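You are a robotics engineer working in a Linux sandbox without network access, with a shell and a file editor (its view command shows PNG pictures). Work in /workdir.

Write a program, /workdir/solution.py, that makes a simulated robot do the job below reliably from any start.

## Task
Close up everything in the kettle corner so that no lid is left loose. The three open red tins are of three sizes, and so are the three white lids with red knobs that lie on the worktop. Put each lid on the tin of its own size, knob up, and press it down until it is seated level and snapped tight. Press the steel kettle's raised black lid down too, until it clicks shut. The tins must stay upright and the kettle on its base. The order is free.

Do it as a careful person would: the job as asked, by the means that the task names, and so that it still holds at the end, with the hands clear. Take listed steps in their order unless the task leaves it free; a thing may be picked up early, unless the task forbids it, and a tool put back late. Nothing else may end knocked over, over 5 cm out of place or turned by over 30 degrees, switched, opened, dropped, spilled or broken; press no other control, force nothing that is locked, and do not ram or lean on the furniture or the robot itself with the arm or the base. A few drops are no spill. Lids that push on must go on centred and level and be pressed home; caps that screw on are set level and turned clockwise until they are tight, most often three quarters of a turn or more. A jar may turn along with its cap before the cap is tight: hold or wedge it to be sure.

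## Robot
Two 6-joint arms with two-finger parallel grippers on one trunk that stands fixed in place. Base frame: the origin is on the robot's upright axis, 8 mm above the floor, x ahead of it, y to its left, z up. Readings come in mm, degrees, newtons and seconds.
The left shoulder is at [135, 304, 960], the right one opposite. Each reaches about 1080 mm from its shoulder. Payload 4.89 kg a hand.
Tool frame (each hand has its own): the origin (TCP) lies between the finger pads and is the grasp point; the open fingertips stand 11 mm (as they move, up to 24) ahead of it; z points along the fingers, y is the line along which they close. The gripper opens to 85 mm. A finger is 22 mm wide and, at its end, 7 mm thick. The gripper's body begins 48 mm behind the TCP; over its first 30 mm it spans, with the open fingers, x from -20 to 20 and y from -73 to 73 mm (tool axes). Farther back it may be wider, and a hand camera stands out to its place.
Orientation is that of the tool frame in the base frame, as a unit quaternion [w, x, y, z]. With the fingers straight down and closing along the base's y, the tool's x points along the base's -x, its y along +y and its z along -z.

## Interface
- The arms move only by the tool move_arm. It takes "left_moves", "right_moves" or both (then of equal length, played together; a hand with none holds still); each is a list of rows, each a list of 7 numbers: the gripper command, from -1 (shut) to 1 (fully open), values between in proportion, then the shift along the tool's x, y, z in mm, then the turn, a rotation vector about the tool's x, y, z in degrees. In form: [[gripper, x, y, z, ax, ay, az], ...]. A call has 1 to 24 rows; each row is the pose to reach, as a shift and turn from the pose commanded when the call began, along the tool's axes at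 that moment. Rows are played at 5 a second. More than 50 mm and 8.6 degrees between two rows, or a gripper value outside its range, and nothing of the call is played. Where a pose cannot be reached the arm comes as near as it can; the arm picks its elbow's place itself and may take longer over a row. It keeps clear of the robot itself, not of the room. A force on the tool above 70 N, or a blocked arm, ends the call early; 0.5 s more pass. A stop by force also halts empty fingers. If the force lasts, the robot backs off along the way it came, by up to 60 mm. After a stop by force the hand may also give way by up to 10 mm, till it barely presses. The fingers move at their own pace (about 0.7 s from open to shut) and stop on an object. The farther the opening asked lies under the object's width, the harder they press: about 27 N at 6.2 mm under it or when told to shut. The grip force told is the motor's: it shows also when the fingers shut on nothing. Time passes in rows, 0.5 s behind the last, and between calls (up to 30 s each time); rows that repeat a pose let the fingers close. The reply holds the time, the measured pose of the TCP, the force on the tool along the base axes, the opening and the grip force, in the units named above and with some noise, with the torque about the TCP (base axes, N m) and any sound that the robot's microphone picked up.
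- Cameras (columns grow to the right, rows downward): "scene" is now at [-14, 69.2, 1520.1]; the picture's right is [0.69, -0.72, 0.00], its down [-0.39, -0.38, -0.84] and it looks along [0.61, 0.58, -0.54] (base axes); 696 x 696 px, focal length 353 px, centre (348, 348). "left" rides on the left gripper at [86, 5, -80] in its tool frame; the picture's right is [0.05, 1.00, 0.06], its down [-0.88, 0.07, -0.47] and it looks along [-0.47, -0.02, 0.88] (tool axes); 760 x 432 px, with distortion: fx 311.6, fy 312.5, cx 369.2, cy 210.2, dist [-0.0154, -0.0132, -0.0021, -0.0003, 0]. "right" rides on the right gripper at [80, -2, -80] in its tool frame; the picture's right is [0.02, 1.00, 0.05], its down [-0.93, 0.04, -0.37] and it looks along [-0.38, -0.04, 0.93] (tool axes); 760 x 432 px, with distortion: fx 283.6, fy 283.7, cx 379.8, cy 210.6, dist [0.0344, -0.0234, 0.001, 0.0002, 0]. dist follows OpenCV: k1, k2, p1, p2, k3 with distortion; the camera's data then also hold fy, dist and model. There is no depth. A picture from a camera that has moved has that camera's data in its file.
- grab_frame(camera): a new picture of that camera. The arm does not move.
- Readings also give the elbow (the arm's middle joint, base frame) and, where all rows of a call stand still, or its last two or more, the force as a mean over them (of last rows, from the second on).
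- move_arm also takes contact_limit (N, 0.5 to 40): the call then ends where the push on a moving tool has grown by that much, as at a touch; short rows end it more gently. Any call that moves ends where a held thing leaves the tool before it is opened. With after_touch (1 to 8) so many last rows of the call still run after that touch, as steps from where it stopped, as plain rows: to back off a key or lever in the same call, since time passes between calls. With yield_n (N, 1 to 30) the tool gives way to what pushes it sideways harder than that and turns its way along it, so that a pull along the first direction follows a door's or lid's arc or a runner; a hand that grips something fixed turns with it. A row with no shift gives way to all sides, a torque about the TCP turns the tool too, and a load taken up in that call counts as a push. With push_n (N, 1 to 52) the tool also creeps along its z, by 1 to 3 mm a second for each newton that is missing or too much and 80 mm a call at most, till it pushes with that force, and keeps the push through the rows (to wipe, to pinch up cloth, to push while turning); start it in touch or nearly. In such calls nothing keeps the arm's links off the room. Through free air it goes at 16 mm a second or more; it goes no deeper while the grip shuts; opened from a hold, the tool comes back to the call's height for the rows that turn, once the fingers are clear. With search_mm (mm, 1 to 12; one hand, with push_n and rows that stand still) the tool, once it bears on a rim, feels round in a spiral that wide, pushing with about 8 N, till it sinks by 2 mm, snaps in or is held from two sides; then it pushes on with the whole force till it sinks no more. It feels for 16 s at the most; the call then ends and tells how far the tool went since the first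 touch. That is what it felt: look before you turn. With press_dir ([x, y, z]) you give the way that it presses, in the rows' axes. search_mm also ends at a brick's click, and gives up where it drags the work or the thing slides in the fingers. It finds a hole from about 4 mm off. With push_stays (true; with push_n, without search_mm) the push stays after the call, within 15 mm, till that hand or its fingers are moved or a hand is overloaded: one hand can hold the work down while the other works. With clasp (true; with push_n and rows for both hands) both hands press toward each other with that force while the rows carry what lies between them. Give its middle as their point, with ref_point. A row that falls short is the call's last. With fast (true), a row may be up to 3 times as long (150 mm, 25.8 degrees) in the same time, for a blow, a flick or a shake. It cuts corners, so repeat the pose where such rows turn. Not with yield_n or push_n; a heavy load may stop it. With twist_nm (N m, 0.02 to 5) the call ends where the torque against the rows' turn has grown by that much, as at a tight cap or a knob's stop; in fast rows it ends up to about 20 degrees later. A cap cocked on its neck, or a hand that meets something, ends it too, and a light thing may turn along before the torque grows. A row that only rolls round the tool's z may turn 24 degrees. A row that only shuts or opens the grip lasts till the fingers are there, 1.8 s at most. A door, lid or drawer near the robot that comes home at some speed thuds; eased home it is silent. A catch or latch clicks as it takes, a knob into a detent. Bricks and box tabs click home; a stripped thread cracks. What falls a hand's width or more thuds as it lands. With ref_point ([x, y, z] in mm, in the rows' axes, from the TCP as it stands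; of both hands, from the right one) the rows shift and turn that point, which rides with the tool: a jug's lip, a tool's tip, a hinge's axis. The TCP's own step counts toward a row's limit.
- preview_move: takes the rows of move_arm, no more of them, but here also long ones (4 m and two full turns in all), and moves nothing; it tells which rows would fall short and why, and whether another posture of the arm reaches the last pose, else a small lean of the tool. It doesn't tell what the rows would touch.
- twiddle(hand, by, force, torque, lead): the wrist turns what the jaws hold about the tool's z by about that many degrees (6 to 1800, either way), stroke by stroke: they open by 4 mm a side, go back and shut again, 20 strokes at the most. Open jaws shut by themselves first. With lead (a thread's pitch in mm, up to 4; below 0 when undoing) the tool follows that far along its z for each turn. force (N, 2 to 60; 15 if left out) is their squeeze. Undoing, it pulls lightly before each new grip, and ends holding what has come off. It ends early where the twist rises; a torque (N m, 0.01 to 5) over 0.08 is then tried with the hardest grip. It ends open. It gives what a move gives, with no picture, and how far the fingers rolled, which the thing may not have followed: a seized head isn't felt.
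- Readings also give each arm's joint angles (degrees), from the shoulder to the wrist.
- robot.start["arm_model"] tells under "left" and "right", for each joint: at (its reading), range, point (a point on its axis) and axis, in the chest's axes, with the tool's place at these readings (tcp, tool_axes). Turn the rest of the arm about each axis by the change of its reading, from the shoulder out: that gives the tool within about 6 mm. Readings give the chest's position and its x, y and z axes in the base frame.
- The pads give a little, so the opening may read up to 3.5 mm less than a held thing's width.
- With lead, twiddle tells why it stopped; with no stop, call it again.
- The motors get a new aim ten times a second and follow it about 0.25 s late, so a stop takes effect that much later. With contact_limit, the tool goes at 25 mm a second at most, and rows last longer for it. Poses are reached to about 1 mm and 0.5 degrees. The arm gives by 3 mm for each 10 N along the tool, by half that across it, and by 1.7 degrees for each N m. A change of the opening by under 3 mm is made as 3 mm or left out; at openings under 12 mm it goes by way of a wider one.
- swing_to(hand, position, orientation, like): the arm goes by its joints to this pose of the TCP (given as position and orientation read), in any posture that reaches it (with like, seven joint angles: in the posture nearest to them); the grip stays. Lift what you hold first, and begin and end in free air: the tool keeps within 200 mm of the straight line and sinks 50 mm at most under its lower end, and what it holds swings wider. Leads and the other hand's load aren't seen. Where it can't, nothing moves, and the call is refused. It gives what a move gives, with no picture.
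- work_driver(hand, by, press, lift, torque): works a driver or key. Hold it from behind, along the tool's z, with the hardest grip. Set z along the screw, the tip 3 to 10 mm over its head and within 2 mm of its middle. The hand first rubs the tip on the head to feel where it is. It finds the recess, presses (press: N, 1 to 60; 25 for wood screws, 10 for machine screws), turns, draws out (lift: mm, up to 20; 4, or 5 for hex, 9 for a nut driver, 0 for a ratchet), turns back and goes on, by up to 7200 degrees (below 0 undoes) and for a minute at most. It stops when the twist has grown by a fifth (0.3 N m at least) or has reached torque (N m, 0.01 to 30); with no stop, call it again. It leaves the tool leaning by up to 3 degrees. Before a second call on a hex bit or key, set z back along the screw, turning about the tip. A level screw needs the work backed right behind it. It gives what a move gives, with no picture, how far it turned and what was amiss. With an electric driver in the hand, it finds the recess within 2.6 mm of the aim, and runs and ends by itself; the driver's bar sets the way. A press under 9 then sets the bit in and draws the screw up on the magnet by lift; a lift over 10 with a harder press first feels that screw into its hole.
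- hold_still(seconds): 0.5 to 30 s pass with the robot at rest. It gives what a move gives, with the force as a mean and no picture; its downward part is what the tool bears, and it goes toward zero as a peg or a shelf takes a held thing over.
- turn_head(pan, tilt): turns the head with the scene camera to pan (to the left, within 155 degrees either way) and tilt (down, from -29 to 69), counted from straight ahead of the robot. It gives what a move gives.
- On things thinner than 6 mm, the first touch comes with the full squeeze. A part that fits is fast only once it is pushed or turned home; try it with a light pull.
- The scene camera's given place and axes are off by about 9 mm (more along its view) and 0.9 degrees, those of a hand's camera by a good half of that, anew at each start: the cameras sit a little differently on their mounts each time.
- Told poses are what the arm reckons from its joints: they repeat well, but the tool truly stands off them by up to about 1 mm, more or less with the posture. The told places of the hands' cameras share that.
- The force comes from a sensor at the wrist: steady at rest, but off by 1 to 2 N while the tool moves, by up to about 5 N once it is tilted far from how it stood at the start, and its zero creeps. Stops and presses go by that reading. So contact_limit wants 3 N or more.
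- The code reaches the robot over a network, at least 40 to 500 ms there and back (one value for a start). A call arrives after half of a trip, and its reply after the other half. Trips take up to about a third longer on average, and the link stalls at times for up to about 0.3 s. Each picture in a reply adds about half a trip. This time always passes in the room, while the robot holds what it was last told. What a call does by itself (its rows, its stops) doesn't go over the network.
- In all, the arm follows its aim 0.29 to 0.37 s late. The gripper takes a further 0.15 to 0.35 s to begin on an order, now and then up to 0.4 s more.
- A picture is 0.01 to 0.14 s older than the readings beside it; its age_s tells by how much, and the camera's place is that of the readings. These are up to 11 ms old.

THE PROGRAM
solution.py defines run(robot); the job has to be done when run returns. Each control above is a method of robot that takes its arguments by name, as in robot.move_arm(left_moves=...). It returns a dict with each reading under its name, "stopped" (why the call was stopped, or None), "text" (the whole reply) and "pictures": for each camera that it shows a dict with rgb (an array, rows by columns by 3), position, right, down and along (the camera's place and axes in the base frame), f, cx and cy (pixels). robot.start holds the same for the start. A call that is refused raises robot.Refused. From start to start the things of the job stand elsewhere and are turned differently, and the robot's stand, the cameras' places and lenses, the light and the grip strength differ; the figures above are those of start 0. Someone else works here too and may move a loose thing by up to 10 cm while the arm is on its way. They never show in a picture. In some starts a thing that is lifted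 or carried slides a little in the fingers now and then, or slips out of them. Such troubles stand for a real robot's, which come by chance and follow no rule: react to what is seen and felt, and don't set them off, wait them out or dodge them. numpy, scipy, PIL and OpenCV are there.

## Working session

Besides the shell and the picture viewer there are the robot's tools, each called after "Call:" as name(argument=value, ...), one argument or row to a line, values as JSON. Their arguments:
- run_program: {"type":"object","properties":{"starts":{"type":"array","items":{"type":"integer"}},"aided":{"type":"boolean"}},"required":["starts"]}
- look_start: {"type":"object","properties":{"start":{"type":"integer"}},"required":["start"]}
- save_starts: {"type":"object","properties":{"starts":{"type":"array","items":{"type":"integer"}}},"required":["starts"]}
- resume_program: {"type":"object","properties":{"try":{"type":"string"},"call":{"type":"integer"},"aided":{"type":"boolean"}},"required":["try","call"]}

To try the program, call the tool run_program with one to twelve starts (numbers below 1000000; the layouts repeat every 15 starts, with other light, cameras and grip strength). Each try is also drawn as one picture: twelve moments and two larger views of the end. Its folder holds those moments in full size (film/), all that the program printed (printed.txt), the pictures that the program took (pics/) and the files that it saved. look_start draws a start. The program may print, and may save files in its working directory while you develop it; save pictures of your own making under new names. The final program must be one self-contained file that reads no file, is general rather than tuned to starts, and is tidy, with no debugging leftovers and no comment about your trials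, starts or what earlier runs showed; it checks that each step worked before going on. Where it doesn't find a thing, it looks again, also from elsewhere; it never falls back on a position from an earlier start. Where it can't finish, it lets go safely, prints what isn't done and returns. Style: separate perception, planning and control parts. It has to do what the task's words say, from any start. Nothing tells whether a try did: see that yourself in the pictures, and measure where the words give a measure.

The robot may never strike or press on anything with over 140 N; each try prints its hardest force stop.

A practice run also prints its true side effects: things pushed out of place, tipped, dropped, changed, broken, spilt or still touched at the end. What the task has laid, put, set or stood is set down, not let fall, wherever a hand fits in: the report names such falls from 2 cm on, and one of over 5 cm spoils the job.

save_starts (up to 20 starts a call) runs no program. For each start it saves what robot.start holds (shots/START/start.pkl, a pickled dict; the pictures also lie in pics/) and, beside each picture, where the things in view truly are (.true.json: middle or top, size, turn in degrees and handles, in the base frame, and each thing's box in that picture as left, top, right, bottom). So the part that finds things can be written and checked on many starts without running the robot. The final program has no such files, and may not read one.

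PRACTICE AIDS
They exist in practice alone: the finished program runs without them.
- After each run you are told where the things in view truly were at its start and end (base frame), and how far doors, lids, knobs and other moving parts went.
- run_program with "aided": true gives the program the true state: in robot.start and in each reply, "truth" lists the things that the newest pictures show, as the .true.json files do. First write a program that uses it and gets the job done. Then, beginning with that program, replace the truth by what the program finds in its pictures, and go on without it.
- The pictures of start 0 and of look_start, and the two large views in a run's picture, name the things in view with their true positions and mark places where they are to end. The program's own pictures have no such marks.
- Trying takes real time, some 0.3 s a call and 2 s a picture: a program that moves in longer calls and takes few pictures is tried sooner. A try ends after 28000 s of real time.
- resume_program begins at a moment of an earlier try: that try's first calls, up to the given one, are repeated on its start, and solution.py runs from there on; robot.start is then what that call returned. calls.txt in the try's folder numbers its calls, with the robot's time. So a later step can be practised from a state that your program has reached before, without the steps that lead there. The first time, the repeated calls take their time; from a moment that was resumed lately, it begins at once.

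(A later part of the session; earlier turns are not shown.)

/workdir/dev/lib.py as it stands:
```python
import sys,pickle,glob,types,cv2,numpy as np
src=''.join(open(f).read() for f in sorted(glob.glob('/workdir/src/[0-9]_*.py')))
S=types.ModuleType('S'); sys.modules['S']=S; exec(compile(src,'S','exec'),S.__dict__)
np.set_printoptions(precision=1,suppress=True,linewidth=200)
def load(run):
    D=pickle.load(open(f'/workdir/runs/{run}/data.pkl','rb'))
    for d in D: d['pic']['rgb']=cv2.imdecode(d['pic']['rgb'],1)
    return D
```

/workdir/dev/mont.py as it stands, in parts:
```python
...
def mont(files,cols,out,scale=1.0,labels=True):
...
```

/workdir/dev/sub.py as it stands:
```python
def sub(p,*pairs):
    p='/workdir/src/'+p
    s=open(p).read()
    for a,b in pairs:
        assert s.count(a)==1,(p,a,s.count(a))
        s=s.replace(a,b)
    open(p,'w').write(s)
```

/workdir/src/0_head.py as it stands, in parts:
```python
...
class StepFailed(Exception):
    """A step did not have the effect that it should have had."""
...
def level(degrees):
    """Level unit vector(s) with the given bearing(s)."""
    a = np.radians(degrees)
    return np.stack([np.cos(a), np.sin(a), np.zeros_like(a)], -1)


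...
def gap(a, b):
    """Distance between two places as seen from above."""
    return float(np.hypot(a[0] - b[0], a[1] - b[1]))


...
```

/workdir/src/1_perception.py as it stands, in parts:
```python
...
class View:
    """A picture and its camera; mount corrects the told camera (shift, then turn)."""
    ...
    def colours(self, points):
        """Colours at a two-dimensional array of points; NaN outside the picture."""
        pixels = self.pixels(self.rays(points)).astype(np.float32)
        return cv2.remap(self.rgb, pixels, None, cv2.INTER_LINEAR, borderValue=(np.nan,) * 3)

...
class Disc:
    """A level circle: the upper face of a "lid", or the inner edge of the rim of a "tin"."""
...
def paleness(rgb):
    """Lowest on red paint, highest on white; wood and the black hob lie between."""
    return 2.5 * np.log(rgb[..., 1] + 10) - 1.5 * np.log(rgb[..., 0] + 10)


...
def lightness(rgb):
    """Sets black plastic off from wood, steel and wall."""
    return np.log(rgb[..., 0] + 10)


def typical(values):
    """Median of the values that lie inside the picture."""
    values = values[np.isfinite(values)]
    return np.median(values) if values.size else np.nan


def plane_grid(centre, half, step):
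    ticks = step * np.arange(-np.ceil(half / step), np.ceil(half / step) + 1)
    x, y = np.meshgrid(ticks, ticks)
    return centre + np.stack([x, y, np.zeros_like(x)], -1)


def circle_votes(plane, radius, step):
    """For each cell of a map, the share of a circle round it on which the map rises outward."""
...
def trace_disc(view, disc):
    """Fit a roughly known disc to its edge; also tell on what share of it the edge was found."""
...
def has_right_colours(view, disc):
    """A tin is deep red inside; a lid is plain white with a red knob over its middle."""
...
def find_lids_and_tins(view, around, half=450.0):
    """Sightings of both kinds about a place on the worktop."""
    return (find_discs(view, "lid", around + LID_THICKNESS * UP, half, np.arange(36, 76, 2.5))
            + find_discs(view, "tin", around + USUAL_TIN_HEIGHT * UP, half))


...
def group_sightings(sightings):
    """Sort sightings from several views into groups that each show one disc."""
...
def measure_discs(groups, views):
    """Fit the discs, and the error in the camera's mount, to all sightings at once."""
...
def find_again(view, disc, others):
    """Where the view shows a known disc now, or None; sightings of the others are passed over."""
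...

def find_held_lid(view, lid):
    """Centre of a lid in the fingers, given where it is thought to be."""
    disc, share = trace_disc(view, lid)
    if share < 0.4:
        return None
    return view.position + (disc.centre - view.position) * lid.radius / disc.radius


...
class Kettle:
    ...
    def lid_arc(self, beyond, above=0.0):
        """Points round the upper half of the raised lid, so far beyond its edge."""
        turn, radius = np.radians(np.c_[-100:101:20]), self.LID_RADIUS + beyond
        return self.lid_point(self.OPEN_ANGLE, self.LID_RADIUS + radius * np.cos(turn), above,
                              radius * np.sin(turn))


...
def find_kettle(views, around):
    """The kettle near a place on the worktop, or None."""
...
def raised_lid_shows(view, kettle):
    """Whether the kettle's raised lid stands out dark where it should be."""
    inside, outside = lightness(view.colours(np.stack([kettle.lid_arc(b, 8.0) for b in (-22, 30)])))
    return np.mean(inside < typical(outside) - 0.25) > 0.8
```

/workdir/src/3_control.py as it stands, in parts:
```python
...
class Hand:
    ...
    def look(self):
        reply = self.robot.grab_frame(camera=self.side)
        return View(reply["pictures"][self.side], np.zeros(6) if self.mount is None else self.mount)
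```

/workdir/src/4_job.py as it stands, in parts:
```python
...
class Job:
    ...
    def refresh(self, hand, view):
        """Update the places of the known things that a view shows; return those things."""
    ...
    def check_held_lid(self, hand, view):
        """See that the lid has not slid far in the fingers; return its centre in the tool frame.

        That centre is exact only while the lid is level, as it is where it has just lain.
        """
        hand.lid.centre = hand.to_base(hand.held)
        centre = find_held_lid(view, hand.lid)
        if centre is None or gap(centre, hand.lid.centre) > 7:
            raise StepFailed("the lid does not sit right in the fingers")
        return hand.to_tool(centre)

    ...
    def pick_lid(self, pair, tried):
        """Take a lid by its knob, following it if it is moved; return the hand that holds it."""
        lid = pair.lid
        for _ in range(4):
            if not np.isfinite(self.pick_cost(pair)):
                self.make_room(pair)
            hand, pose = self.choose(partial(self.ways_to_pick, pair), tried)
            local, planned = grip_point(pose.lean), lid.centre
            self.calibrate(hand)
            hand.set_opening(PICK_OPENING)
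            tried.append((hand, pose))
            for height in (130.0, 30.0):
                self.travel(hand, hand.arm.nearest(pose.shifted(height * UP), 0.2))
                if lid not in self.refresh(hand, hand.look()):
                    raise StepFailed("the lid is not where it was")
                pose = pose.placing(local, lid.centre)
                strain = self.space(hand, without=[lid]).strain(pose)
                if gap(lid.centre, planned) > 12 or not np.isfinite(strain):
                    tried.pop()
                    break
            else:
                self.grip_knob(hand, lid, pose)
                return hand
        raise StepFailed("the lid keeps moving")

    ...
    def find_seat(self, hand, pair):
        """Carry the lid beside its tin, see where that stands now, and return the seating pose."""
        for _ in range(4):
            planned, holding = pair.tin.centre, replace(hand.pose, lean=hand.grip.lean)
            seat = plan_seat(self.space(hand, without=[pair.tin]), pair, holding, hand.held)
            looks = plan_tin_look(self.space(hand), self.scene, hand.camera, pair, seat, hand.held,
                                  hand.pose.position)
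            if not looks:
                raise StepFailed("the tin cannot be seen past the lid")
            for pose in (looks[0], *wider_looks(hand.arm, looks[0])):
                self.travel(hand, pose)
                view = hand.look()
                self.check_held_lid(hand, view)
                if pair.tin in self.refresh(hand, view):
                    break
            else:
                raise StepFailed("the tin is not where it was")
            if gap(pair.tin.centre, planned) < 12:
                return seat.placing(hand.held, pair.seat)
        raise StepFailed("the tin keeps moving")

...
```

Call:
run_program(
  starts=[200,201,202,203,204,205,206,207,208,209,210,211],
)

```text
start 200: the program ran to its end; ended at 221 s after 102 calls; force stops 0; side effects: none; picture: runs/021_start200/film.png
truly, at the start (base frame, mm): tea tin middle [587.0, -547.0, 956.0], turned 149.0 degrees; salt tin middle [719.0, -337.0, 948.0], turned -56.0 degrees; sugar tin middle [408.0, -673.0, 963.0], turned -45.0 degrees; kettle lid middle [718.0, -659.0, 1184.0], turned to 82.0 degrees (shut 0.0, open 82.0)
truly, at the end (base frame, mm): tea tin middle [587.0, -546.0, 956.0], turned 149.0 degrees; salt tin middle [719.0, -337.0, 948.0], turned -56.0 degrees; sugar tin middle [408.0, -673.0, 963.0], turned -45.0 degrees; kettle lid middle [716.0, -707.0, 1128.0], turned to -0.0 degrees (shut 0.0, open 82.0); tea tin lid middle [587.0, -546.0, 1023.0], turned 116.0 degrees
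truly, parts that move: kettle lid turns from 0 (shut) to 82 (open) degrees: 82 at the start, -0 to 82 on the way, -0 at the end; coffee maker lid turns from 0 (shut) to 95 (open) degrees: -0 at the start, -0 to -0 on the way, -0 at the end; kettle switch turns from 0 (shut) to 14 (open) degrees: 0 at the start, 0 to 0 on the way, 0 at the end; coffee maker switch turns from -18 (shut) to 18 (open) degrees: -18 at the start, -18 to -18 on the way, -18 at the end; top cutlery unit drawer slides from 0 (shut) to 475 (open) mm: 0 at the start, 0 to 0 on the way, 0 at the end; second cutlery unit drawer slides from 0 (shut) to 475 (open) mm: 0 at the start, 0 to 0 on the way, 0 at the end; front right hob knob turns from 0 (shut) to 180 (open) degrees: 0 at the start, 0 to 0 on the way, 0 at the end; back right hob knob turns from 0 (shut) to 180 (open) degrees: 0 at the start, 0 to 0 on the way, 0 at the end
Closed the kettle.
Closed the tin of about 100 mm.
Closed the tin of about 90 mm.
Closed the tin of about 80 mm.
Everything is closed.

start 201: the program ran to its end; ended at 289 s after 134 calls; force stops 0; side effects: none; picture: runs/021_start201/film.png
truly, at the start (base frame, mm): tea tin middle [845.0, -126.0, 969.0], turned 179.0 degrees; salt tin middle [872.0, 95.0, 962.0], turned 104.0 degrees; sugar tin middle [729.0, -422.0, 977.0], turned -41.0 degrees; kettle lid middle [1017.0, -159.0, 1198.0], turned to 82.0 degrees (shut 0.0, open 82.0)
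truly, at the end (base frame, mm): tea tin middle [845.0, -126.0, 969.0], turned 179.0 degrees; salt tin middle [869.0, 96.0, 962.0], turned 104.0 degrees; sugar tin middle [729.0, -423.0, 977.0], turned -41.0 degrees; kettle lid middle [1046.0, -198.0, 1142.0], turned to -0.0 degrees (shut 0.0, open 82.0)
truly, parts that move: kettle lid turns from 0 (shut) to 82 (open) degrees: 82 at the start, -0 to 82 on the way, -0 at the end; front right hob knob turns from 0 (shut) to 180 (open) degrees: 0 at the start, 0 to 0 on the way, 0 at the end; kettle switch turns from 0 (shut) to 14 (open) degrees: 0 at the start, 0 to 0 on the way, 0 at the end; top cutlery unit drawer slides from 0 (shut) to 475 (open) mm: 0 at the start, 0 to 0 on the way, 0 at the end; coffee maker lid turns from 0 (shut) to 95 (open) degrees: -0 at the start, -0 to -0 on the way, -0 at the end; coffee maker switch turns from -18 (shut) to 18 (open) degrees: -18 at the start, -18 to -18 on the way, -18 at the end; second cutlery unit drawer slides from 0 (shut) to 475 (open) mm: 0 at the start, 0 to 0 on the way, 0 at the end; toaster cancel button slides from 0 (shut) to 2 (open) mm: -0 at the start, -0 to -0 on the way, -0 at the end
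While closing the kettle: the lid is not where it was.
Closed the kettle.
Closed the tin of about 100 mm.
Closed the tin of about 90 mm.
Closed the tin of about 80 mm.
Everything is closed.

start 202: the program ran to its end; ended at 269 s after 119 calls; force stops 0; side effects: none; picture: runs/021_start202/film.png
truly, at the start (base frame, mm): tea tin middle [824.0, -39.0, 970.0], turned 179.0 degrees; salt tin middle [826.0, 204.0, 962.0], turned 137.0 degrees; sugar tin middle [701.0, -258.0, 977.0], turned -50.0 degrees; kettle lid middle [996.0, -72.0, 1198.0], turned to 82.0 degrees (shut 0.0, open 82.0)
truly, at the end (base frame, mm): tea tin middle [824.0, -40.0, 970.0], turned 179.0 degrees; salt tin middle [825.0, 204.0, 962.0], turned 137.0 degrees; sugar tin middle [701.0, -259.0, 977.0], turned -50.0 degrees; kettle lid middle [1025.0, -111.0, 1142.0], turned to -0.0 degrees (shut 0.0, open 82.0)
truly, parts that move: kettle lid turns from 0 (shut) to 82 (open) degrees: 82 at the start, -0 to 82 on the way, -0 at the end; coffee maker lid turns from 0 (shut) to 95 (open) degrees: -0 at the start, -0 to -0 on the way, -0 at the end; kettle switch turns from 0 (shut) to 14 (open) degrees: 0 at the start, 0 to 0 on the way, 0 at the end; top cutlery unit drawer slides from 0 (shut) to 475 (open) mm: 0 at the start, 0 to 0 on the way, 0 at the end; coffee maker switch turns from -18 (shut) to 18 (open) degrees: -18 at the start, -18 to -18 on the way, -18 at the end; second cutlery unit drawer slides from 0 (shut) to 475 (open) mm: 0 at the start, 0 to 0 on the way, 0 at the end; front right hob knob turns from 0 (shut) to 180 (open) degrees: 0 at the start, 0 to 0 on the way, 0 at the end; back right hob knob turns from 0 (shut) to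 180 (open) degrees: 0 at the start, 0 to 0 on the way, 0 at the end
Closed the kettle.
Closed the tin of about 100 mm.
Closed the tin of about 90 mm.
Closed the tin of about 80 mm.
Everything is closed.

start 203: the program ran to its end; ended at 258 s after 133 calls; force stops 0; side effects: none; picture: runs/021_start203/film.png
truly, at the start (base frame, mm): tea tin middle [807.0, -156.0, 968.0], turned -2.0 degrees; salt tin middle [684.0, 112.0, 961.0], turned 88.0 degrees; sugar tin middle [722.0, -300.0, 976.0], turned 88.0 degrees; kettle lid middle [985.0, -154.0, 1197.0], turned to 82.0 degrees (shut 0.0, open 82.0)
truly, at the end (base frame, mm): tea tin middle [806.0, -156.0, 968.0], turned -2.0 degrees; salt tin middle [684.0, 112.0, 961.0], turned 88.0 degrees; sugar tin middle [722.0, -300.0, 976.0], turned 88.0 degrees; kettle lid middle [1010.0, -195.0, 1141.0], turned to -0.0 degrees (shut 0.0, open 82.0)
truly, parts that move: kettle lid turns from 0 (shut) to 82 (open) degrees: 82 at the start, -0 to 82 on the way, -0 at the end; coffee maker lid turns from 0 (shut) to 95 (open) degrees: -0 at the start, -0 to -0 on the way, -0 at the end; kettle switch turns from 0 (shut) to 14 (open) degrees: 0 at the start, 0 to 0 on the way, 0 at the end; coffee maker switch turns from -18 (shut) to 18 (open) degrees: -18 at the start, -18 to -18 on the way, -18 at the end; top cutlery unit drawer slides from 0 (shut) to 475 (open) mm: 0 at the start, 0 to 0 on the way, 0 at the end; second cutlery unit drawer slides from 0 (shut) to 475 (open) mm: 0 at the start, 0 to 0 on the way, 0 at the end; front right hob knob turns from 0 (shut) to 180 (open) degrees: 0 at the start, 0 to 0 on the way, 0 at the end; back right hob knob turns from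 0 (shut) to 180 (open) degrees: 0 at the start, 0 to 0 on the way, 0 at the end
Closed the kettle.
Closed the tin of about 100 mm.
Closed the tin of about 90 mm.
Closed the tin of about 80 mm.
Everything is closed.

start 204: the program ran to its end; ended at 239 s after 117 calls; force stops 0; side effects: none; picture: runs/021_start204/film.png
truly, at the start (base frame, mm): tea tin middle [804.0, 17.0, 964.0], turned 177.0 degrees; salt tin middle [813.0, 167.0, 956.0], turned 36.0 degrees; sugar tin middle [699.0, -393.0, 971.0], turned -159.0 degrees; kettle lid middle [982.0, -72.0, 1192.0], turned to 82.0 degrees (shut 0.0, open 82.0)
truly, at the end (base frame, mm): tea tin middle [804.0, 17.0, 964.0], turned 176.0 degrees; salt tin middle [813.0, 168.0, 956.0], turned 36.0 degrees; sugar tin middle [697.0, -393.0, 971.0], turned -160.0 degrees; kettle lid middle [1011.0, -111.0, 1136.0], turned to -0.0 degrees (shut 0.0, open 82.0)
truly, parts that move: kettle lid turns from 0 (shut) to 82 (open) degrees: 82 at the start, -0 to 82 on the way, -0 at the end; coffee maker lid turns from 0 (shut) to 95 (open) degrees: -0 at the start, -0 to -0 on the way, -0 at the end; kettle switch turns from 0 (shut) to 14 (open) degrees: 0 at the start, 0 to 0 on the way, 0 at the end; top cutlery unit drawer slides from 0 (shut) to 475 (open) mm: 0 at the start, 0 to 0 on the way, 0 at the end; coffee maker switch turns from -18 (shut) to 18 (open) degrees: -18 at the start, -18 to -18 on the way, -18 at the end; second cutlery unit drawer slides from 0 (shut) to 475 (open) mm: 0 at the start, 0 to 0 on the way, 0 at the end; toaster cancel button slides from 0 (shut) to 2 (open) mm: -0 at the start, -0 to -0 on the way, -0 at the end; toaster browning dial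 turns from 0 (shut) to 250 (open) degrees: 100 at the start, 100 to 100 on the way, 100 at the end
Closed the kettle.
Closed the tin of about 100 mm.
Closed the tin of about 90 mm.
Closed the tin of about 80 mm.
Everything is closed.

start 205: the program ran to its end; ended at 249 s after 130 calls; force stops 0; side effects: none; picture: runs/021_start205/film.png
truly, at the start (base frame, mm): tea tin middle [808.0, -91.0, 958.0], turned 166.0 degrees; salt tin middle [901.0, 125.0, 950.0], turned -95.0 degrees; sugar tin middle [698.0, -419.0, 965.0], turned -76.0 degrees; kettle lid middle [987.0, -104.0, 1186.0], turned to 82.0 degrees (shut 0.0, open 82.0)
truly, at the end (base frame, mm): tea tin middle [808.0, -91.0, 958.0], turned 166.0 degrees; salt tin middle [862.0, 112.0, 950.0], turned -96.0 degrees; sugar tin middle [698.0, -419.0, 965.0], turned -76.0 degrees; kettle lid middle [1012.0, -145.0, 1130.0], turned to -0.0 degrees (shut 0.0, open 82.0)
truly, parts that move: kettle lid turns from 0 (shut) to 82 (open) degrees: 82 at the start, -0 to 82 on the way, -0 at the end; coffee maker lid turns from 0 (shut) to 95 (open) degrees: -0 at the start, -0 to -0 on the way, -0 at the end; kettle switch turns from 0 (shut) to 14 (open) degrees: 0 at the start, 0 to 0 on the way, 0 at the end; top cutlery unit drawer slides from 0 (shut) to 475 (open) mm: 0 at the start, 0 to 0 on the way, 0 at the end; coffee maker switch turns from -18 (shut) to 18 (open) degrees: -18 at the start, -18 to -18 on the way, -18 at the end; second cutlery unit drawer slides from 0 (shut) to 475 (open) mm: 0 at the start, 0 to 0 on the way, 0 at the end; toaster cancel button slides from 0 (shut) to 2 (open) mm: -0 at the start, -0 to -0 on the way, -0 at the end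; toaster browning dial turns from 0 (shut) to 250 (open) degrees: 100 at the start, 100 to 100 on the way, 100 at the end
Closed the kettle.
Closed the tin of about 100 mm.
Closed the tin of about 90 mm.
Closed the tin of about 80 mm.
Everything is closed.

start 206: the program ran to its end; ended at 201 s after 104 calls; force stops 0; side effects: none; picture: runs/021_start206/film.png
truly, at the start (base frame, mm): tea tin middle [311.0, 689.0, 967.0], turned 52.0 degrees; salt tin middle [437.0, 789.0, 960.0], turned 132.0 degrees; sugar tin middle [640.0, 341.0, 975.0], turned 5.0 degrees; kettle lid middle [682.0, 718.0, 1196.0], turned to 82.0 degrees (shut 0.0, open 82.0)
truly, at the end (base frame, mm): tea tin middle [312.0, 689.0, 967.0], turned 52.0 degrees; salt tin middle [438.0, 789.0, 960.0], turned 132.0 degrees; sugar tin middle [640.0, 341.0, 975.0], turned 5.0 degrees; kettle lid middle [730.0, 713.0, 1140.0], turned to -0.0 degrees (shut 0.0, open 82.0); sugar tin lid middle [640.0, 341.0, 1049.0], turned -94.0 degrees
truly, parts that move: kettle lid turns from 0 (shut) to 82 (open) degrees: 82 at the start, -0 to 82 on the way, -0 at the end; front right hob knob turns from 0 (shut) to 180 (open) degrees: 0 at the start, 0 to 0 on the way, 0 at the end; kettle switch turns from 0 (shut) to 14 (open) degrees: 0 at the start, 0 to 0 on the way, 0 at the end; coffee maker lid turns from 0 (shut) to 95 (open) degrees: -0 at the start, -0 to -0 on the way, -0 at the end; coffee maker switch turns from -18 (shut) to 18 (open) degrees: -18 at the start, -18 to -18 on the way, -18 at the end; top cutlery unit drawer slides from 0 (shut) to 475 (open) mm: 0 at the start, 0 to 0 on the way, 0 at the end; second cutlery unit drawer slides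 from 0 (shut) to 475 (open) mm: 0 at the start, 0 to 0 on the way, 0 at the end; back right hob knob turns from 0 (shut) to 180 (open) degrees: 0 at the start, 0 to 0 on the way, 0 at the end
Closed the kettle.
Closed the tin of about 100 mm.
Closed the tin of about 90 mm.
Closed the tin of about 80 mm.
Everything is closed.

start 207: the program ran to its end; ended at 243 s after 120 calls; force stops 0; side effects: none; picture: runs/021_start207/film.png
truly, at the start (base frame, mm): tea tin middle [806.0, -38.0, 963.0], turned -167.0 degrees; salt tin middle [831.0, 138.0, 955.0], turned -53.0 degrees; sugar tin middle [709.0, -276.0, 970.0], turned -6.0 degrees; kettle lid middle [986.0, -47.0, 1191.0], turned to 82.0 degrees (shut 0.0, open 82.0)
truly, at the end (base frame, mm): tea tin middle [805.0, -38.0, 963.0], turned -167.0 degrees; salt tin middle [831.0, 138.0, 955.0], turned -53.0 degrees; sugar tin middle [709.0, -277.0, 970.0], turned -7.0 degrees; kettle lid middle [1015.0, -86.0, 1135.0], turned to -0.0 degrees (shut 0.0, open 82.0)
truly, parts that move: kettle lid turns from 0 (shut) to 82 (open) degrees: 82 at the start, -0 to 82 on the way, -0 at the end; coffee maker lid turns from 0 (shut) to 95 (open) degrees: -0 at the start, -0 to -0 on the way, -0 at the end; kettle switch turns from 0 (shut) to 14 (open) degrees: 0 at the start, 0 to 0 on the way, 0 at the end; top cutlery unit drawer slides from 0 (shut) to 475 (open) mm: 0 at the start, 0 to 0 on the way, 0 at the end; coffee maker switch turns from -18 (shut) to 18 (open) degrees: -18 at the start, -18 to -18 on the way, -18 at the end; second cutlery unit drawer slides from 0 (shut) to 475 (open) mm: 0 at the start, 0 to 0 on the way, 0 at the end; front right hob knob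 turns from 0 (shut) to 180 (open) degrees: 0 at the start, 0 to 0 on the way, 0 at the end; back right hob knob turns from 0 (shut) to 180 (open) degrees: 0 at the start, 0 to 0 on the way, 0 at the end
Closed the kettle.
Closed the tin of about 100 mm.
Closed the tin of about 90 mm.
Closed the tin of about 80 mm.
Everything is closed.

start 208: the program ran to its end; ended at 225 s after 118 calls; force stops 0; side effects: none; picture: runs/021_start208/film.png
truly, at the start (base frame, mm): tea tin middle [815.0, -96.0, 968.0], turned 175.0 degrees; salt tin middle [827.0, 128.0, 960.0], turned -101.0 degrees; sugar tin middle [625.0, -410.0, 975.0], turned -11.0 degrees; kettle lid middle [984.0, -141.0, 1196.0], turned to 82.0 degrees (shut 0.0, open 82.0)
truly, at the end (base frame, mm): tea tin middle [814.0, -95.0, 968.0], turned 175.0 degrees; salt tin middle [827.0, 128.0, 960.0], turned -101.0 degrees; sugar tin middle [625.0, -411.0, 975.0], turned -11.0 degrees; kettle lid middle [1010.0, -182.0, 1140.0], turned to -0.0 degrees (shut 0.0, open 82.0); sugar tin lid middle [625.0, -411.0, 1049.0], turned -144.0 degrees
truly, parts that move: kettle lid turns from 0 (shut) to 82 (open) degrees: 82 at the start, -0 to 82 on the way, -0 at the end; coffee maker lid turns from 0 (shut) to 95 (open) degrees: -0 at the start, -0 to -0 on the way, -0 at the end; kettle switch turns from 0 (shut) to 14 (open) degrees: 0 at the start, 0 to 0 on the way, 0 at the end; top cutlery unit drawer slides from 0 (shut) to 475 (open) mm: 0 at the start, 0 to 0 on the way, 0 at the end; coffee maker switch turns from -18 (shut) to 18 (open) degrees: -18 at the start, -18 to -18 on the way, -18 at the end; second cutlery unit drawer slides from 0 (shut) to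 475 (open) mm: 0 at the start, 0 to 0 on the way, 0 at the end; toaster cancel button slides from 0 (shut) to 2 (open) mm: -0 at the start, -0 to -0 on the way, -0 at the end; toaster browning dial turns from 0 (shut) to 250 (open) degrees: 100 at the start, 100 to 100 on the way, 100 at the end
Closed the kettle.
Closed the tin of about 100 mm.
Closed the tin of about 90 mm.
Closed the tin of about 80 mm.
Everything is closed.

start 209: the program ran to its end; ended at 289 s after 144 calls; force stops 0; side effects: none; picture: runs/021_start209/film.png
truly, at the start (base frame, mm): tea tin middle [817.0, -76.0, 965.0], turned 177.0 degrees; salt tin middle [667.0, 146.0, 957.0], turned 67.0 degrees; sugar tin middle [719.0, -335.0, 972.0], turned -88.0 degrees; kettle lid middle [988.0, -116.0, 1193.0], turned to 82.0 degrees (shut 0.0, open 82.0)
truly, at the end (base frame, mm): tea tin middle [816.0, -77.0, 965.0], turned 177.0 degrees; salt tin middle [667.0, 145.0, 957.0], turned 67.0 degrees; sugar tin middle [718.0, -335.0, 972.0], turned -88.0 degrees; kettle lid middle [1015.0, -156.0, 1137.0], turned to -0.0 degrees (shut 0.0, open 82.0)
truly, parts that move: kettle lid turns from 0 (shut) to 82 (open) degrees: 82 at the start, -0 to 82 on the way, -0 at the end; coffee maker lid turns from 0 (shut) to 95 (open) degrees: -0 at the start, -0 to -0 on the way, -0 at the end; kettle switch turns from 0 (shut) to 14 (open) degrees: 0 at the start, 0 to 0 on the way, 0 at the end; coffee maker switch turns from -18 (shut) to 18 (open) degrees: -18 at the start, -18 to -18 on the way, -18 at the end; top cutlery unit drawer slides from 0 (shut) to 475 (open) mm: 0 at the start, 0 to 0 on the way, 0 at the end; second cutlery unit drawer slides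 from 0 (shut) to 475 (open) mm: 0 at the start, 0 to 0 on the way, 0 at the end; toaster cancel button slides from 0 (shut) to 2 (open) mm: -0 at the start, -0 to -0 on the way, -0 at the end; front right hob knob turns from 0 (shut) to 180 (open) degrees: 0 at the start, 0 to 0 on the way, 0 at the end
Closed the kettle.
Closed the tin of about 100 mm.
Closed the tin of about 90 mm.
While closing the tin of about 80 mm: the lid is not where it was.
Closed the tin of about 80 mm.
Everything is closed.

start 210: the program ran to its end; ended at 205 s after 106 calls; force stops 0; side effects: none; picture: runs/021_start210/film.png
truly, at the start (base frame, mm): tea tin middle [538.0, 609.0, 954.0], turned -130.0 degrees; salt tin middle [347.0, 777.0, 947.0], turned 172.0 degrees; sugar tin middle [621.0, 402.0, 962.0], turned 73.0 degrees; kettle lid middle [671.0, 744.0, 1183.0], turned to 82.0 degrees (shut 0.0, open 82.0); tea tin lid middle [389.0, 619.0, 916.0], turned -159.0 degrees
truly, at the end (base frame, mm): tea tin middle [538.0, 609.0, 954.0], turned -130.0 degrees; salt tin middle [347.0, 777.0, 947.0], turned 172.0 degrees; sugar tin middle [621.0, 402.0, 962.0], turned 73.0 degrees; kettle lid middle [719.0, 741.0, 1127.0], turned to -0.0 degrees (shut 0.0, open 82.0); sugar tin lid middle [621.0, 402.0, 1036.0], turned -95.0 degrees
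truly, parts that move: kettle lid turns from 0 (shut) to 82 (open) degrees: 82 at the start, -0 to 82 on the way, -0 at the end; coffee maker lid turns from 0 (shut) to 95 (open) degrees: -0 at the start, -0 to -0 on the way, -0 at the end; kettle switch turns from 0 (shut) to 14 (open) degrees: 0 at the start, 0 to 0 on the way, 0 at the end; coffee maker switch turns from -18 (shut) to 18 (open) degrees: -18 at the start, -18 to -18 on the way, -18 at the end; top cutlery unit drawer slides from 0 (shut) to 475 (open) mm: 0 at the start, 0 to 0 on the way, 0 at the end; second cutlery unit drawer slides from 0 (shut) to 475 (open) mm: 0 at the start, 0 to 0 on the way, 0 at the end; toaster cancel button slides from 0 (shut) to 2 (open) mm: -0 at the start, -0 to -0 on the way, -0 at the end; front right hob knob turns from 0 (shut) to 180 (open) degrees: 0 at the start, 0 to 0 on the way, 0 at the end
Closed the kettle.
Closed the tin of about 100 mm.
Closed the tin of about 90 mm.
Closed the tin of about 80 mm.
Everything is closed.

start 211: the program ran to its end; ended at 266 s after 119 calls; force stops 0; side effects: none; picture: runs/021_start211/film.png
truly, at the start (base frame, mm): tea tin middle [803.0, -117.0, 969.0], turned 173.0 degrees; salt tin middle [742.0, 127.0, 961.0], turned 86.0 degrees; sugar tin middle [707.0, -405.0, 976.0], turned -137.0 degrees; kettle lid middle [971.0, -167.0, 1197.0], turned to 82.0 degrees (shut 0.0, open 82.0)
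truly, at the end (base frame, mm): tea tin middle [802.0, -117.0, 969.0], turned 173.0 degrees; salt tin middle [742.0, 127.0, 961.0], turned 86.0 degrees; sugar tin middle [707.0, -405.0, 976.0], turned -137.0 degrees; kettle lid middle [996.0, -208.0, 1141.0], turned to -0.0 degrees (shut 0.0, open 82.0)
truly, parts that move: kettle lid turns from 0 (shut) to 82 (open) degrees: 82 at the start, -0 to 82 on the way, -0 at the end; coffee maker lid turns from 0 (shut) to 95 (open) degrees: -0 at the start, -0 to -0 on the way, -0 at the end; kettle switch turns from 0 (shut) to 14 (open) degrees: 0 at the start, 0 to 0 on the way, 0 at the end; coffee maker switch turns from -18 (shut) to 18 (open) degrees: -18 at the start, -18 to -18 on the way, -18 at the end; top cutlery unit drawer slides from 0 (shut) to 475 (open) mm: 0 at the start, 0 to 0 on the way, 0 at the end; second cutlery unit drawer slides from 0 (shut) to 475 (open) mm: 0 at the start, 0 to 0 on the way, 0 at the end; toaster cancel button slides from 0 (shut) to 2 (open) mm: -0 at the start, -0 to -0 on the way, -0 at the end; toaster browning dial turns from 0 (shut) to 250 (open) degrees: 100 at the start, 100 to 100 on the way, 100 at the end
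Closed the kettle.
Closed the tin of about 100 mm.
Closed the tin of about 90 mm.
Closed the tin of about 80 mm.
Everything is closed.
```

```bash
cd /workdir; cp solution.py dev/solution_v1.py; ls runs/021_start200 runs/021_start200/film; head -30 runs/021_start200/calls.txt | cut -c1-200; python3 -c "
from PIL import Image
import glob
print(Image.open(sorted(glob.glob('runs/021_start200/film/*'))[-1]).size, Image.open('runs/021_start200/film.png').size)"; cat runs/021_start200/pics/000_scene.json; cat dev/mont.py
```

```text
runs/021_start200:
calls.txt
film
film.png
pics
printed.txt
solution.py

runs/021_start200/film:
00_0s.png
01_22s.png
02_39s.png
03_55s.png
04_68s.png
05_84s.png
06_96s.png
07_117s.png
08_136s.png
09_167s.png
10_188s.png
11_221s.png
1 4.9 s move_arm
2 10.1 s move_arm
3 12.1 s move_arm
4 12.3 s grab_frame
5 15.4 s move_arm
6 15.7 s grab_frame
7 18.8 s move_arm
8 19.1 s grab_frame
9 22.2 s move_arm
10 22.4 s grab_frame
11 25.3 s move_arm
12 25.6 s grab_frame
13 29.3 s move_arm
14 29.6 s grab_frame
15 38.7 s move_arm
16 38.9 s grab_frame
17 44.9 s move_arm
18 50.0 s move_arm
19 53.2 s move_arm
20 55.3 s move_arm
21 57.5 s move_arm
22 59.7 s move_arm
23 61.2 s move_arm
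24 64.0 s move_arm
25 68.4 s move_arm
26 71.2 s move_arm
27 71.5 s grab_frame
28 73.5 s move_arm
29 78.7 s move_arm
30 78.9 s grab_frame
(640, 400) (1280, 1000)
{"position": [-5.3, -55.4, 1515.0], "right": [-0.566, -0.8244, 0.0], "down": [-0.4829, 0.3315, -0.8105], "along": [0.6682, -0.4587, -0.5858], "f": 269.6, "cx": 348.0, "cy": 348.0, "age_s": 0.074}import sys,cv2,numpy as np
def mont(files,cols,out,scale=1.0,labels=True):
    ims=[cv2.imread(f) if isinstance(f,str) else f for f in files]
    ims=[cv2.resize(i,None,fx=scale,fy=scale,interpolation=cv2.INTER_AREA if scale<1 else cv2.INTER_CUBIC) for i in ims]
    h=max(i.shape[0] for i in ims);w=max(i.shape[1] for i in ims)
    rows=(len(ims)+cols-1)//cols
    M=np.zeros((rows*h,cols*w,3),np.uint8)
    for k,i in enumerate(ims):
        r,c=divmod(k,cols);M[r*h:r*h+i.shape[0],c*w:c*w+i.shape[1]]=i
        if labels and isinstance(files[k],str): cv2.putText(M,files[k][-32:],(c*w+3,r*h+12),0,0.4,(0,255,255),1)
    cv2.imwrite(out,M)
if __name__=='__main__':
    mont(sys.argv[4:],int(sys.argv[2]),sys.argv[1],float(sys.argv[3]))
```

```bash
cd /workdir && cat > dev/ends.py <<'E'
import sys,glob,cv2,numpy as np
sys.path.insert(0,'/workdir/dev')
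from mont import mont
ims=[]
for r in sorted(glob.glob(f'/workdir/runs/{sys.argv[1]}_*')):
    im=cv2.imread(sorted(glob.glob(r+'/film/*'))[-1])
    c=im[140:280,200:440]
    c=cv2.resize(c,None,fx=2.1,fy=2.1,interpolation=cv2.INTER_CUBIC)
    cv2.putText(c,r.split('_')[-1],(3,14),0,0.5,(0,255,255),1)
    ims.append(c)
mont(ims,3,'/workdir/dev/ends.png')
E
python3 dev/ends.py 021
```

```text
(no output)
```

View /workdir/dev/ends.png

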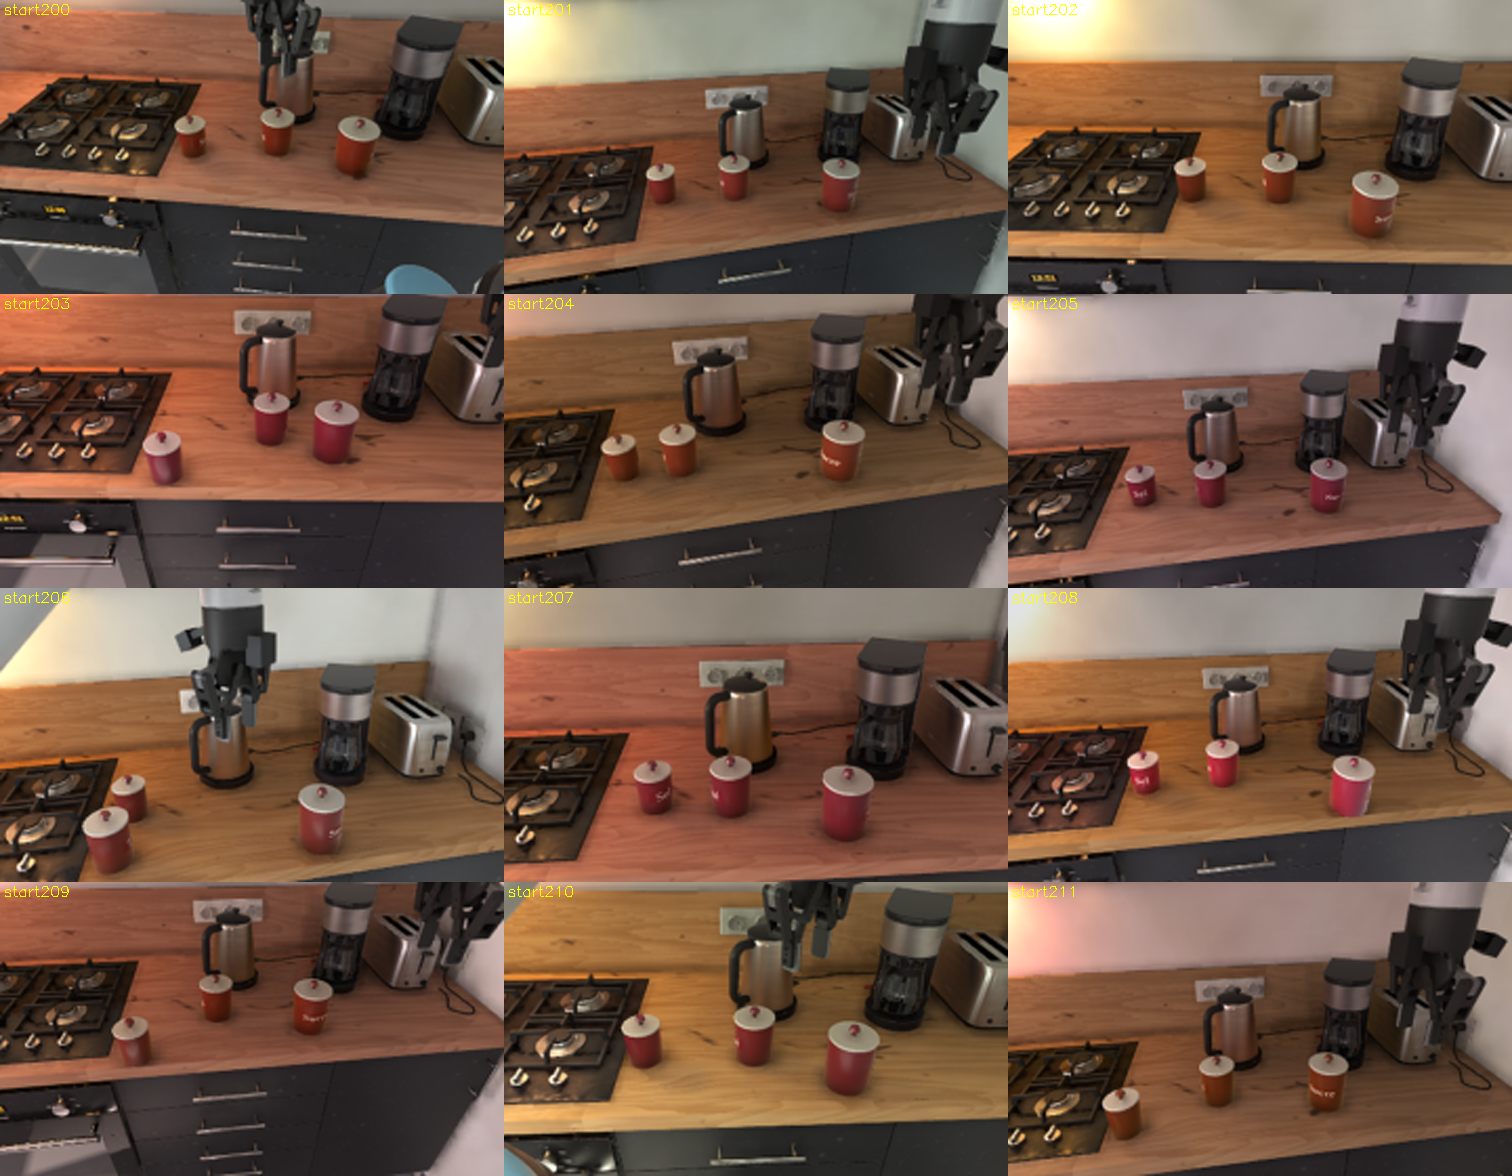

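```bash
cd /workdir && ls runs/021_start209/pics/*.png | xargs -n1 basename | tr '\n' ' '; echo; ls runs/021_start201/pics/*.png | xargs -n1 basename | tr '\n' ' '
```

```text
000_left.png 000_right.png 000_scene.png 005_right.png 008_right.png 010_right.png 013_right.png 015_right.png 018_right.png 021_right.png 038_right.png 042_right.png 048_right.png 052_right.png 055_right.png 067_right.png 073_right.png 077_right.png 083_right.png 087_right.png 091_right.png 102_right.png 108_left.png 110_left.png 113_left.png 115_left.png 117_left.png 119_left.png 124_left.png 128_left.png 132_left.png 134_left.png 137_left.png 139_left.png 141_left.png 143_left.png 148_left.png 152_left.png 157_left.png 162_left.png 165_left.png 175_left.png 
000_left.png 000_right.png 000_scene.png 005_right.png 008_right.png 010_right.png 013_right.png 015_right.png 018_right.png 021_right.png 027_right.png 030_right.png 032_right.png 035_right.png 037_right.png 040_right.png 059_right.png 063_right.png 069_right.png 073_right.png 076_right.png 086_right.png 090_right.png 094_right.png 099_right.png 104_right.png 108_right.png 117_right.png 122_left.png 124_left.png 126_left.png 129_left.png 131_left.png 133_left.png 138_left.png 141_left.png 147_left.png 151_left.png 155_left.png 164_left.png 
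```

```bash
cd /workdir && python3 dev/mont.py dev/m.png 2 0.9 runs/021_start209/pics/{108,124,128,148}_left.png runs/021_start201/pics/021_right.png runs/021_start209/pics/021_right.png
```

```text
(no output)
```

View /workdir/dev/m.png

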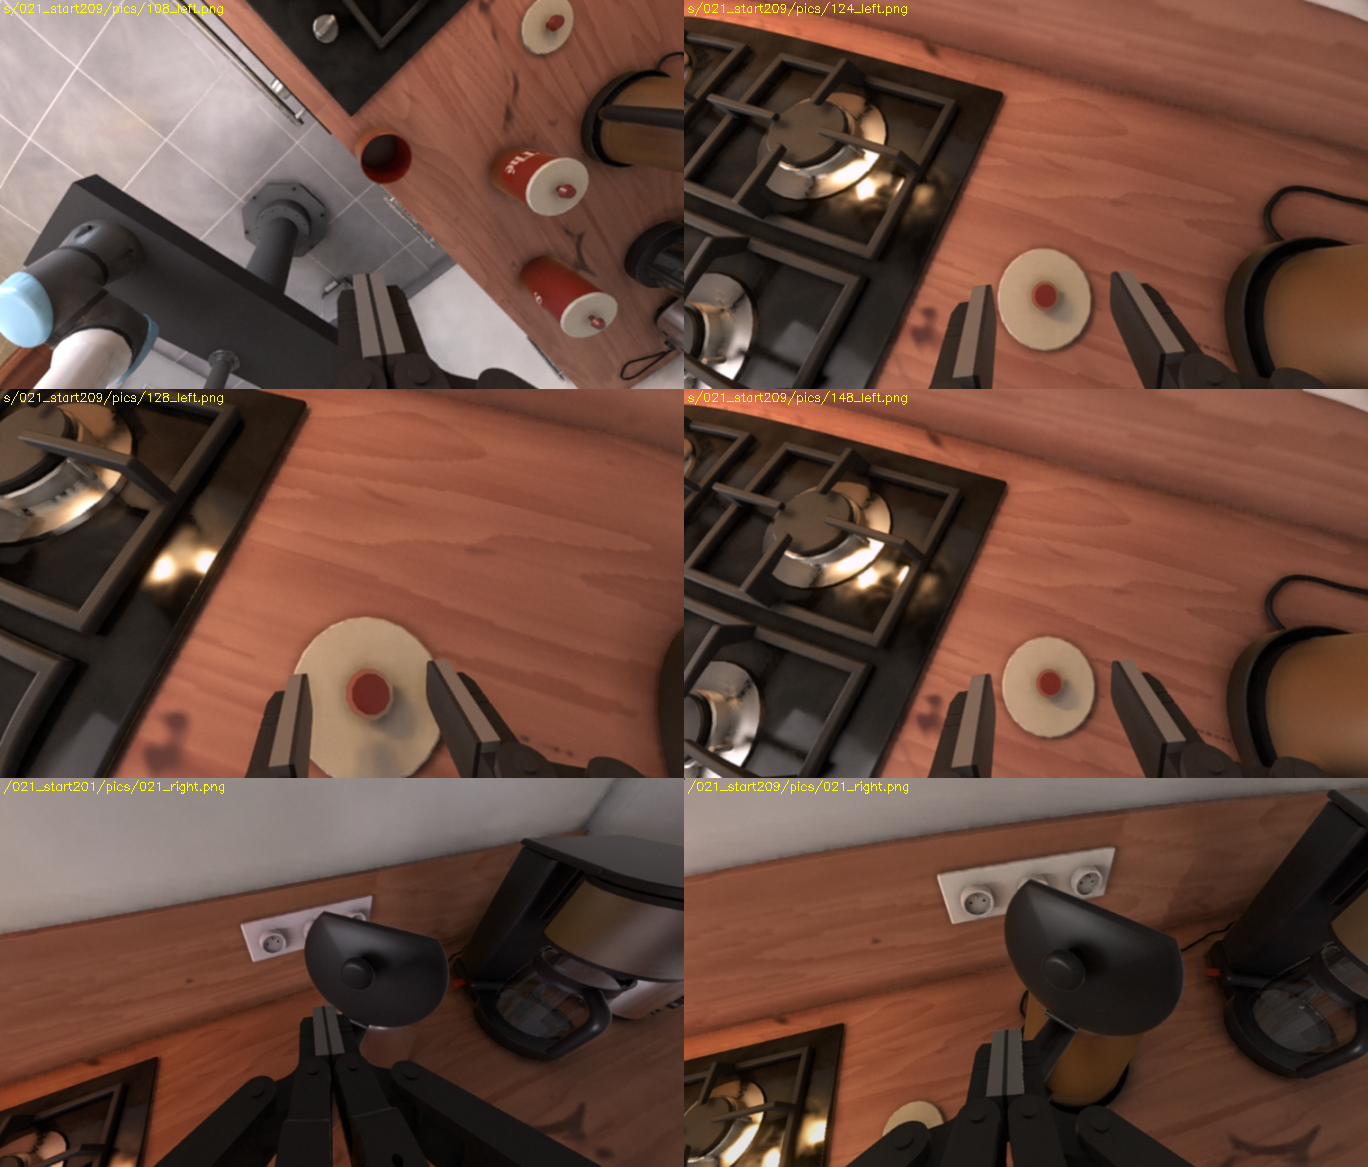

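```bash
cd /workdir && cat >> dev/lib.py <<'E'
import json
def pic(run,name):
    p=json.load(open(f'/workdir/runs/{run}/pics/{name}.json')); p['rgb']=cv2.imread(f'/workdir/runs/{run}/pics/{name}.png')[...,::-1].copy(); return p
def resurvey(run,names,middle):
    views=[S.View(pic(run,n)) for n in names]
    groups=S.group_sightings([s for v in views for s in S.find_lids_and_tins(v,np.array(middle,float))])
    discs,mount=S.measure_discs(groups,views)
    return views,discs,mount
E
python3 - <<'E'
import sys; sys.path.insert(0,'/workdir/dev')
from lib import *
r='021_start209'
views,discs,mount=resurvey(r,[f'{n}_left' for n in (108,110,113,115,117,119)],[780,-50,911])
print(mount,[(d.kind,d.centre,round(d.radius,1)) for d in discs])
lid=min((d for d in discs if d.kind=='lid'),key=lambda d:d.radius)
for n in (124,128,148,152):
    v=S.View(pic(r,f'{n}_left'),mount)
    d,share=S.trace_disc(v,lid)
    grid=S.plane_grid(lid.centre,20,2.5); 
    g=S.plane_grid(lid.centre,210,2.5); plane=-S.paleness(v.colours(g))
    votes=np.array([S.circle_votes(plane,rr,2.5) for rr in lid.radius+np.array([-1,1.5])])
    print(n,d.centre,round(d.radius,1),round(share,2),S.has_right_colours(v,d),round(votes.max(),2),S.find_again(v,lid,[]))
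r='021_start201'
views,discs,mount=resurvey(r,[f'{n:03d}_right' for n in (5,8,10,13,15,18)],[800,-150,915])
top=np.median([d.centre[2]-4.5 for d in discs if d.kind=='lid'])
k=S.find_kettle(views,np.array([800,-150,top])); print(k)
v=S.View(pic(r,'021_right'),mount)
np.set_printoptions(precision=2)
print(S.lightness(v.colours(np.stack([k.lid_arc(b,8.0) for b in (-22,30)]))))
E
```

```text
[-7.3 -2.8 12.6  0.1 -0.6 -0.3] [('tin', array([ 666.2,  147.4, 1003. ]), np.float64(36.9)), ('lid', array([990.2,  88. , 918.2]), np.float64(41.7)), ('lid', array([ 815.5,  -74.8, 1021.8]), np.float64(47.7)), ('lid', array([ 718.9, -332.8, 1036.3]), np.float64(53.2))]
124 [990.9  86.4 918.2] 41.6 1.0 True 0.98 [990.9  86.4 918.2]
128 [991.1  86.3 918.2] 41.6 0.57 True 0.56 None
148 [990.7  86.2 918.2] 41.5 1.0 True 0.98 [990.7  86.2 918.2]
152 [990.8  86.4 918.2] 41.6 0.62 True 0.59 None
Kettle(foot=array([1054.1, -203.7,  917.2]), yaw=np.float64(129.11751485300482), scale=np.float64(0.9889580440790653), shut=False)
[[3.86 3.95 4.1  4.47 4.6  4.54 4.28 3.74 3.58 3.72 3.73]
 [4.83 4.64 4.73 4.4  4.94 4.84 4.51 4.12 3.1  2.88 4.2 ]]
```

```bash
cd /workdir && python3 - <<'E'
import sys; sys.path.insert(0,'dev')
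from sub import sub
sub('1_perception.py',
('''def find_held_lid(view, lid):
    """Centre of a lid in the fingers, given where it is thought to be."""
    disc, share = trace_disc(view, lid)
    if share < 0.4:
        return None
    return view.position + (disc.centre - view.position) * lid.radius / disc.radius
''','''def find_lid_at_fingers(view, lid, within):
    """Centre of a lid that the fingers partly hide, or None if it is not near its known place."""
    disc, share = trace_disc(view, lid)
    centre = view.position + (disc.centre - view.position) * lid.radius / disc.radius
    return centre if share >= 0.4 and gap(centre, lid.centre) <= within else None
'''),
('typical(outside) - 0.25) > 0.8','typical(outside) - 0.25) > 0.55'))
sub('4_job.py',
('''        centre = find_held_lid(view, hand.lid)
        if centre is None or gap(centre, hand.lid.centre) > 7:
''','''        centre = find_lid_at_fingers(view, hand.lid, within=7.0)
        if centre is None:
'''),
('''                if lid not in self.refresh(hand, hand.look()):
                    raise StepFailed("the lid is not where it was")
''','''                view = hand.look()
                if (lid not in self.refresh(hand, view)
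                        and find_lid_at_fingers(view, lid, within=3.0) is None):
                    raise StepFailed("the lid is not where it was")
'''))
E
./build.sh; cat > dev/closelook.py <<'E'
import sys; sys.path.insert(0,'/workdir/dev')
from lib import *
import os
rng=np.random.default_rng(0)
shares=[];fp=0;n=0;miss=0;held=[]
for r in sorted(os.listdir('/workdir/runs')):
    if not ('009'<=r[:3]<='019') or not os.path.exists(f'/workdir/runs/{r}/data.pkl'): continue
    for d in load(r):
        if d['who']=='grip_knob' and d.get('held') is not None:
            v=S.View(d['pic'],d['mount']); pos,ax=d['tool']
            held.append(S.trace_disc(v,S.Disc('lid',pos+ax@d['held'],d['radius']))[1])
        if d['who']!='pick_lid' or d.get('mount') is None: continue
        v=S.View(d['pic'],d['mount']); pos=d['tool'][0]
        k,c,rad=min((x for x in d['discs'] if x[0]=='lid'),key=lambda x:S.gap(x[1],pos))
        if pos[2]-c[2]>90: continue
        lid=S.Disc('lid',c,rad)
        shares.append(S.trace_disc(v,lid)[1]); miss+=S.find_lid_at_fingers(v,lid,3.) is None
        for _ in range(20):
            w=S.Disc('lid',c+rng.uniform(6,100)*S.level(rng.uniform(0,360)),rad); n+=1
            fp+=S.find_lid_at_fingers(v,w,3.) is not None
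print(len(shares),np.round(np.percentile(shares,[0,5,25,50]),2).tolist(),'miss',miss,'false',fp,n)
print('held',len(held),np.round(np.percentile(held,[0,5,25,50]),2).tolist())
E
python3 dev/closelook.py
```

```text
1441 solution.py
166 [0.67, 0.71, 0.76, 0.79] miss 0 false 32 3320
held 165 [0.66, 0.72, 0.76, 0.79]
```

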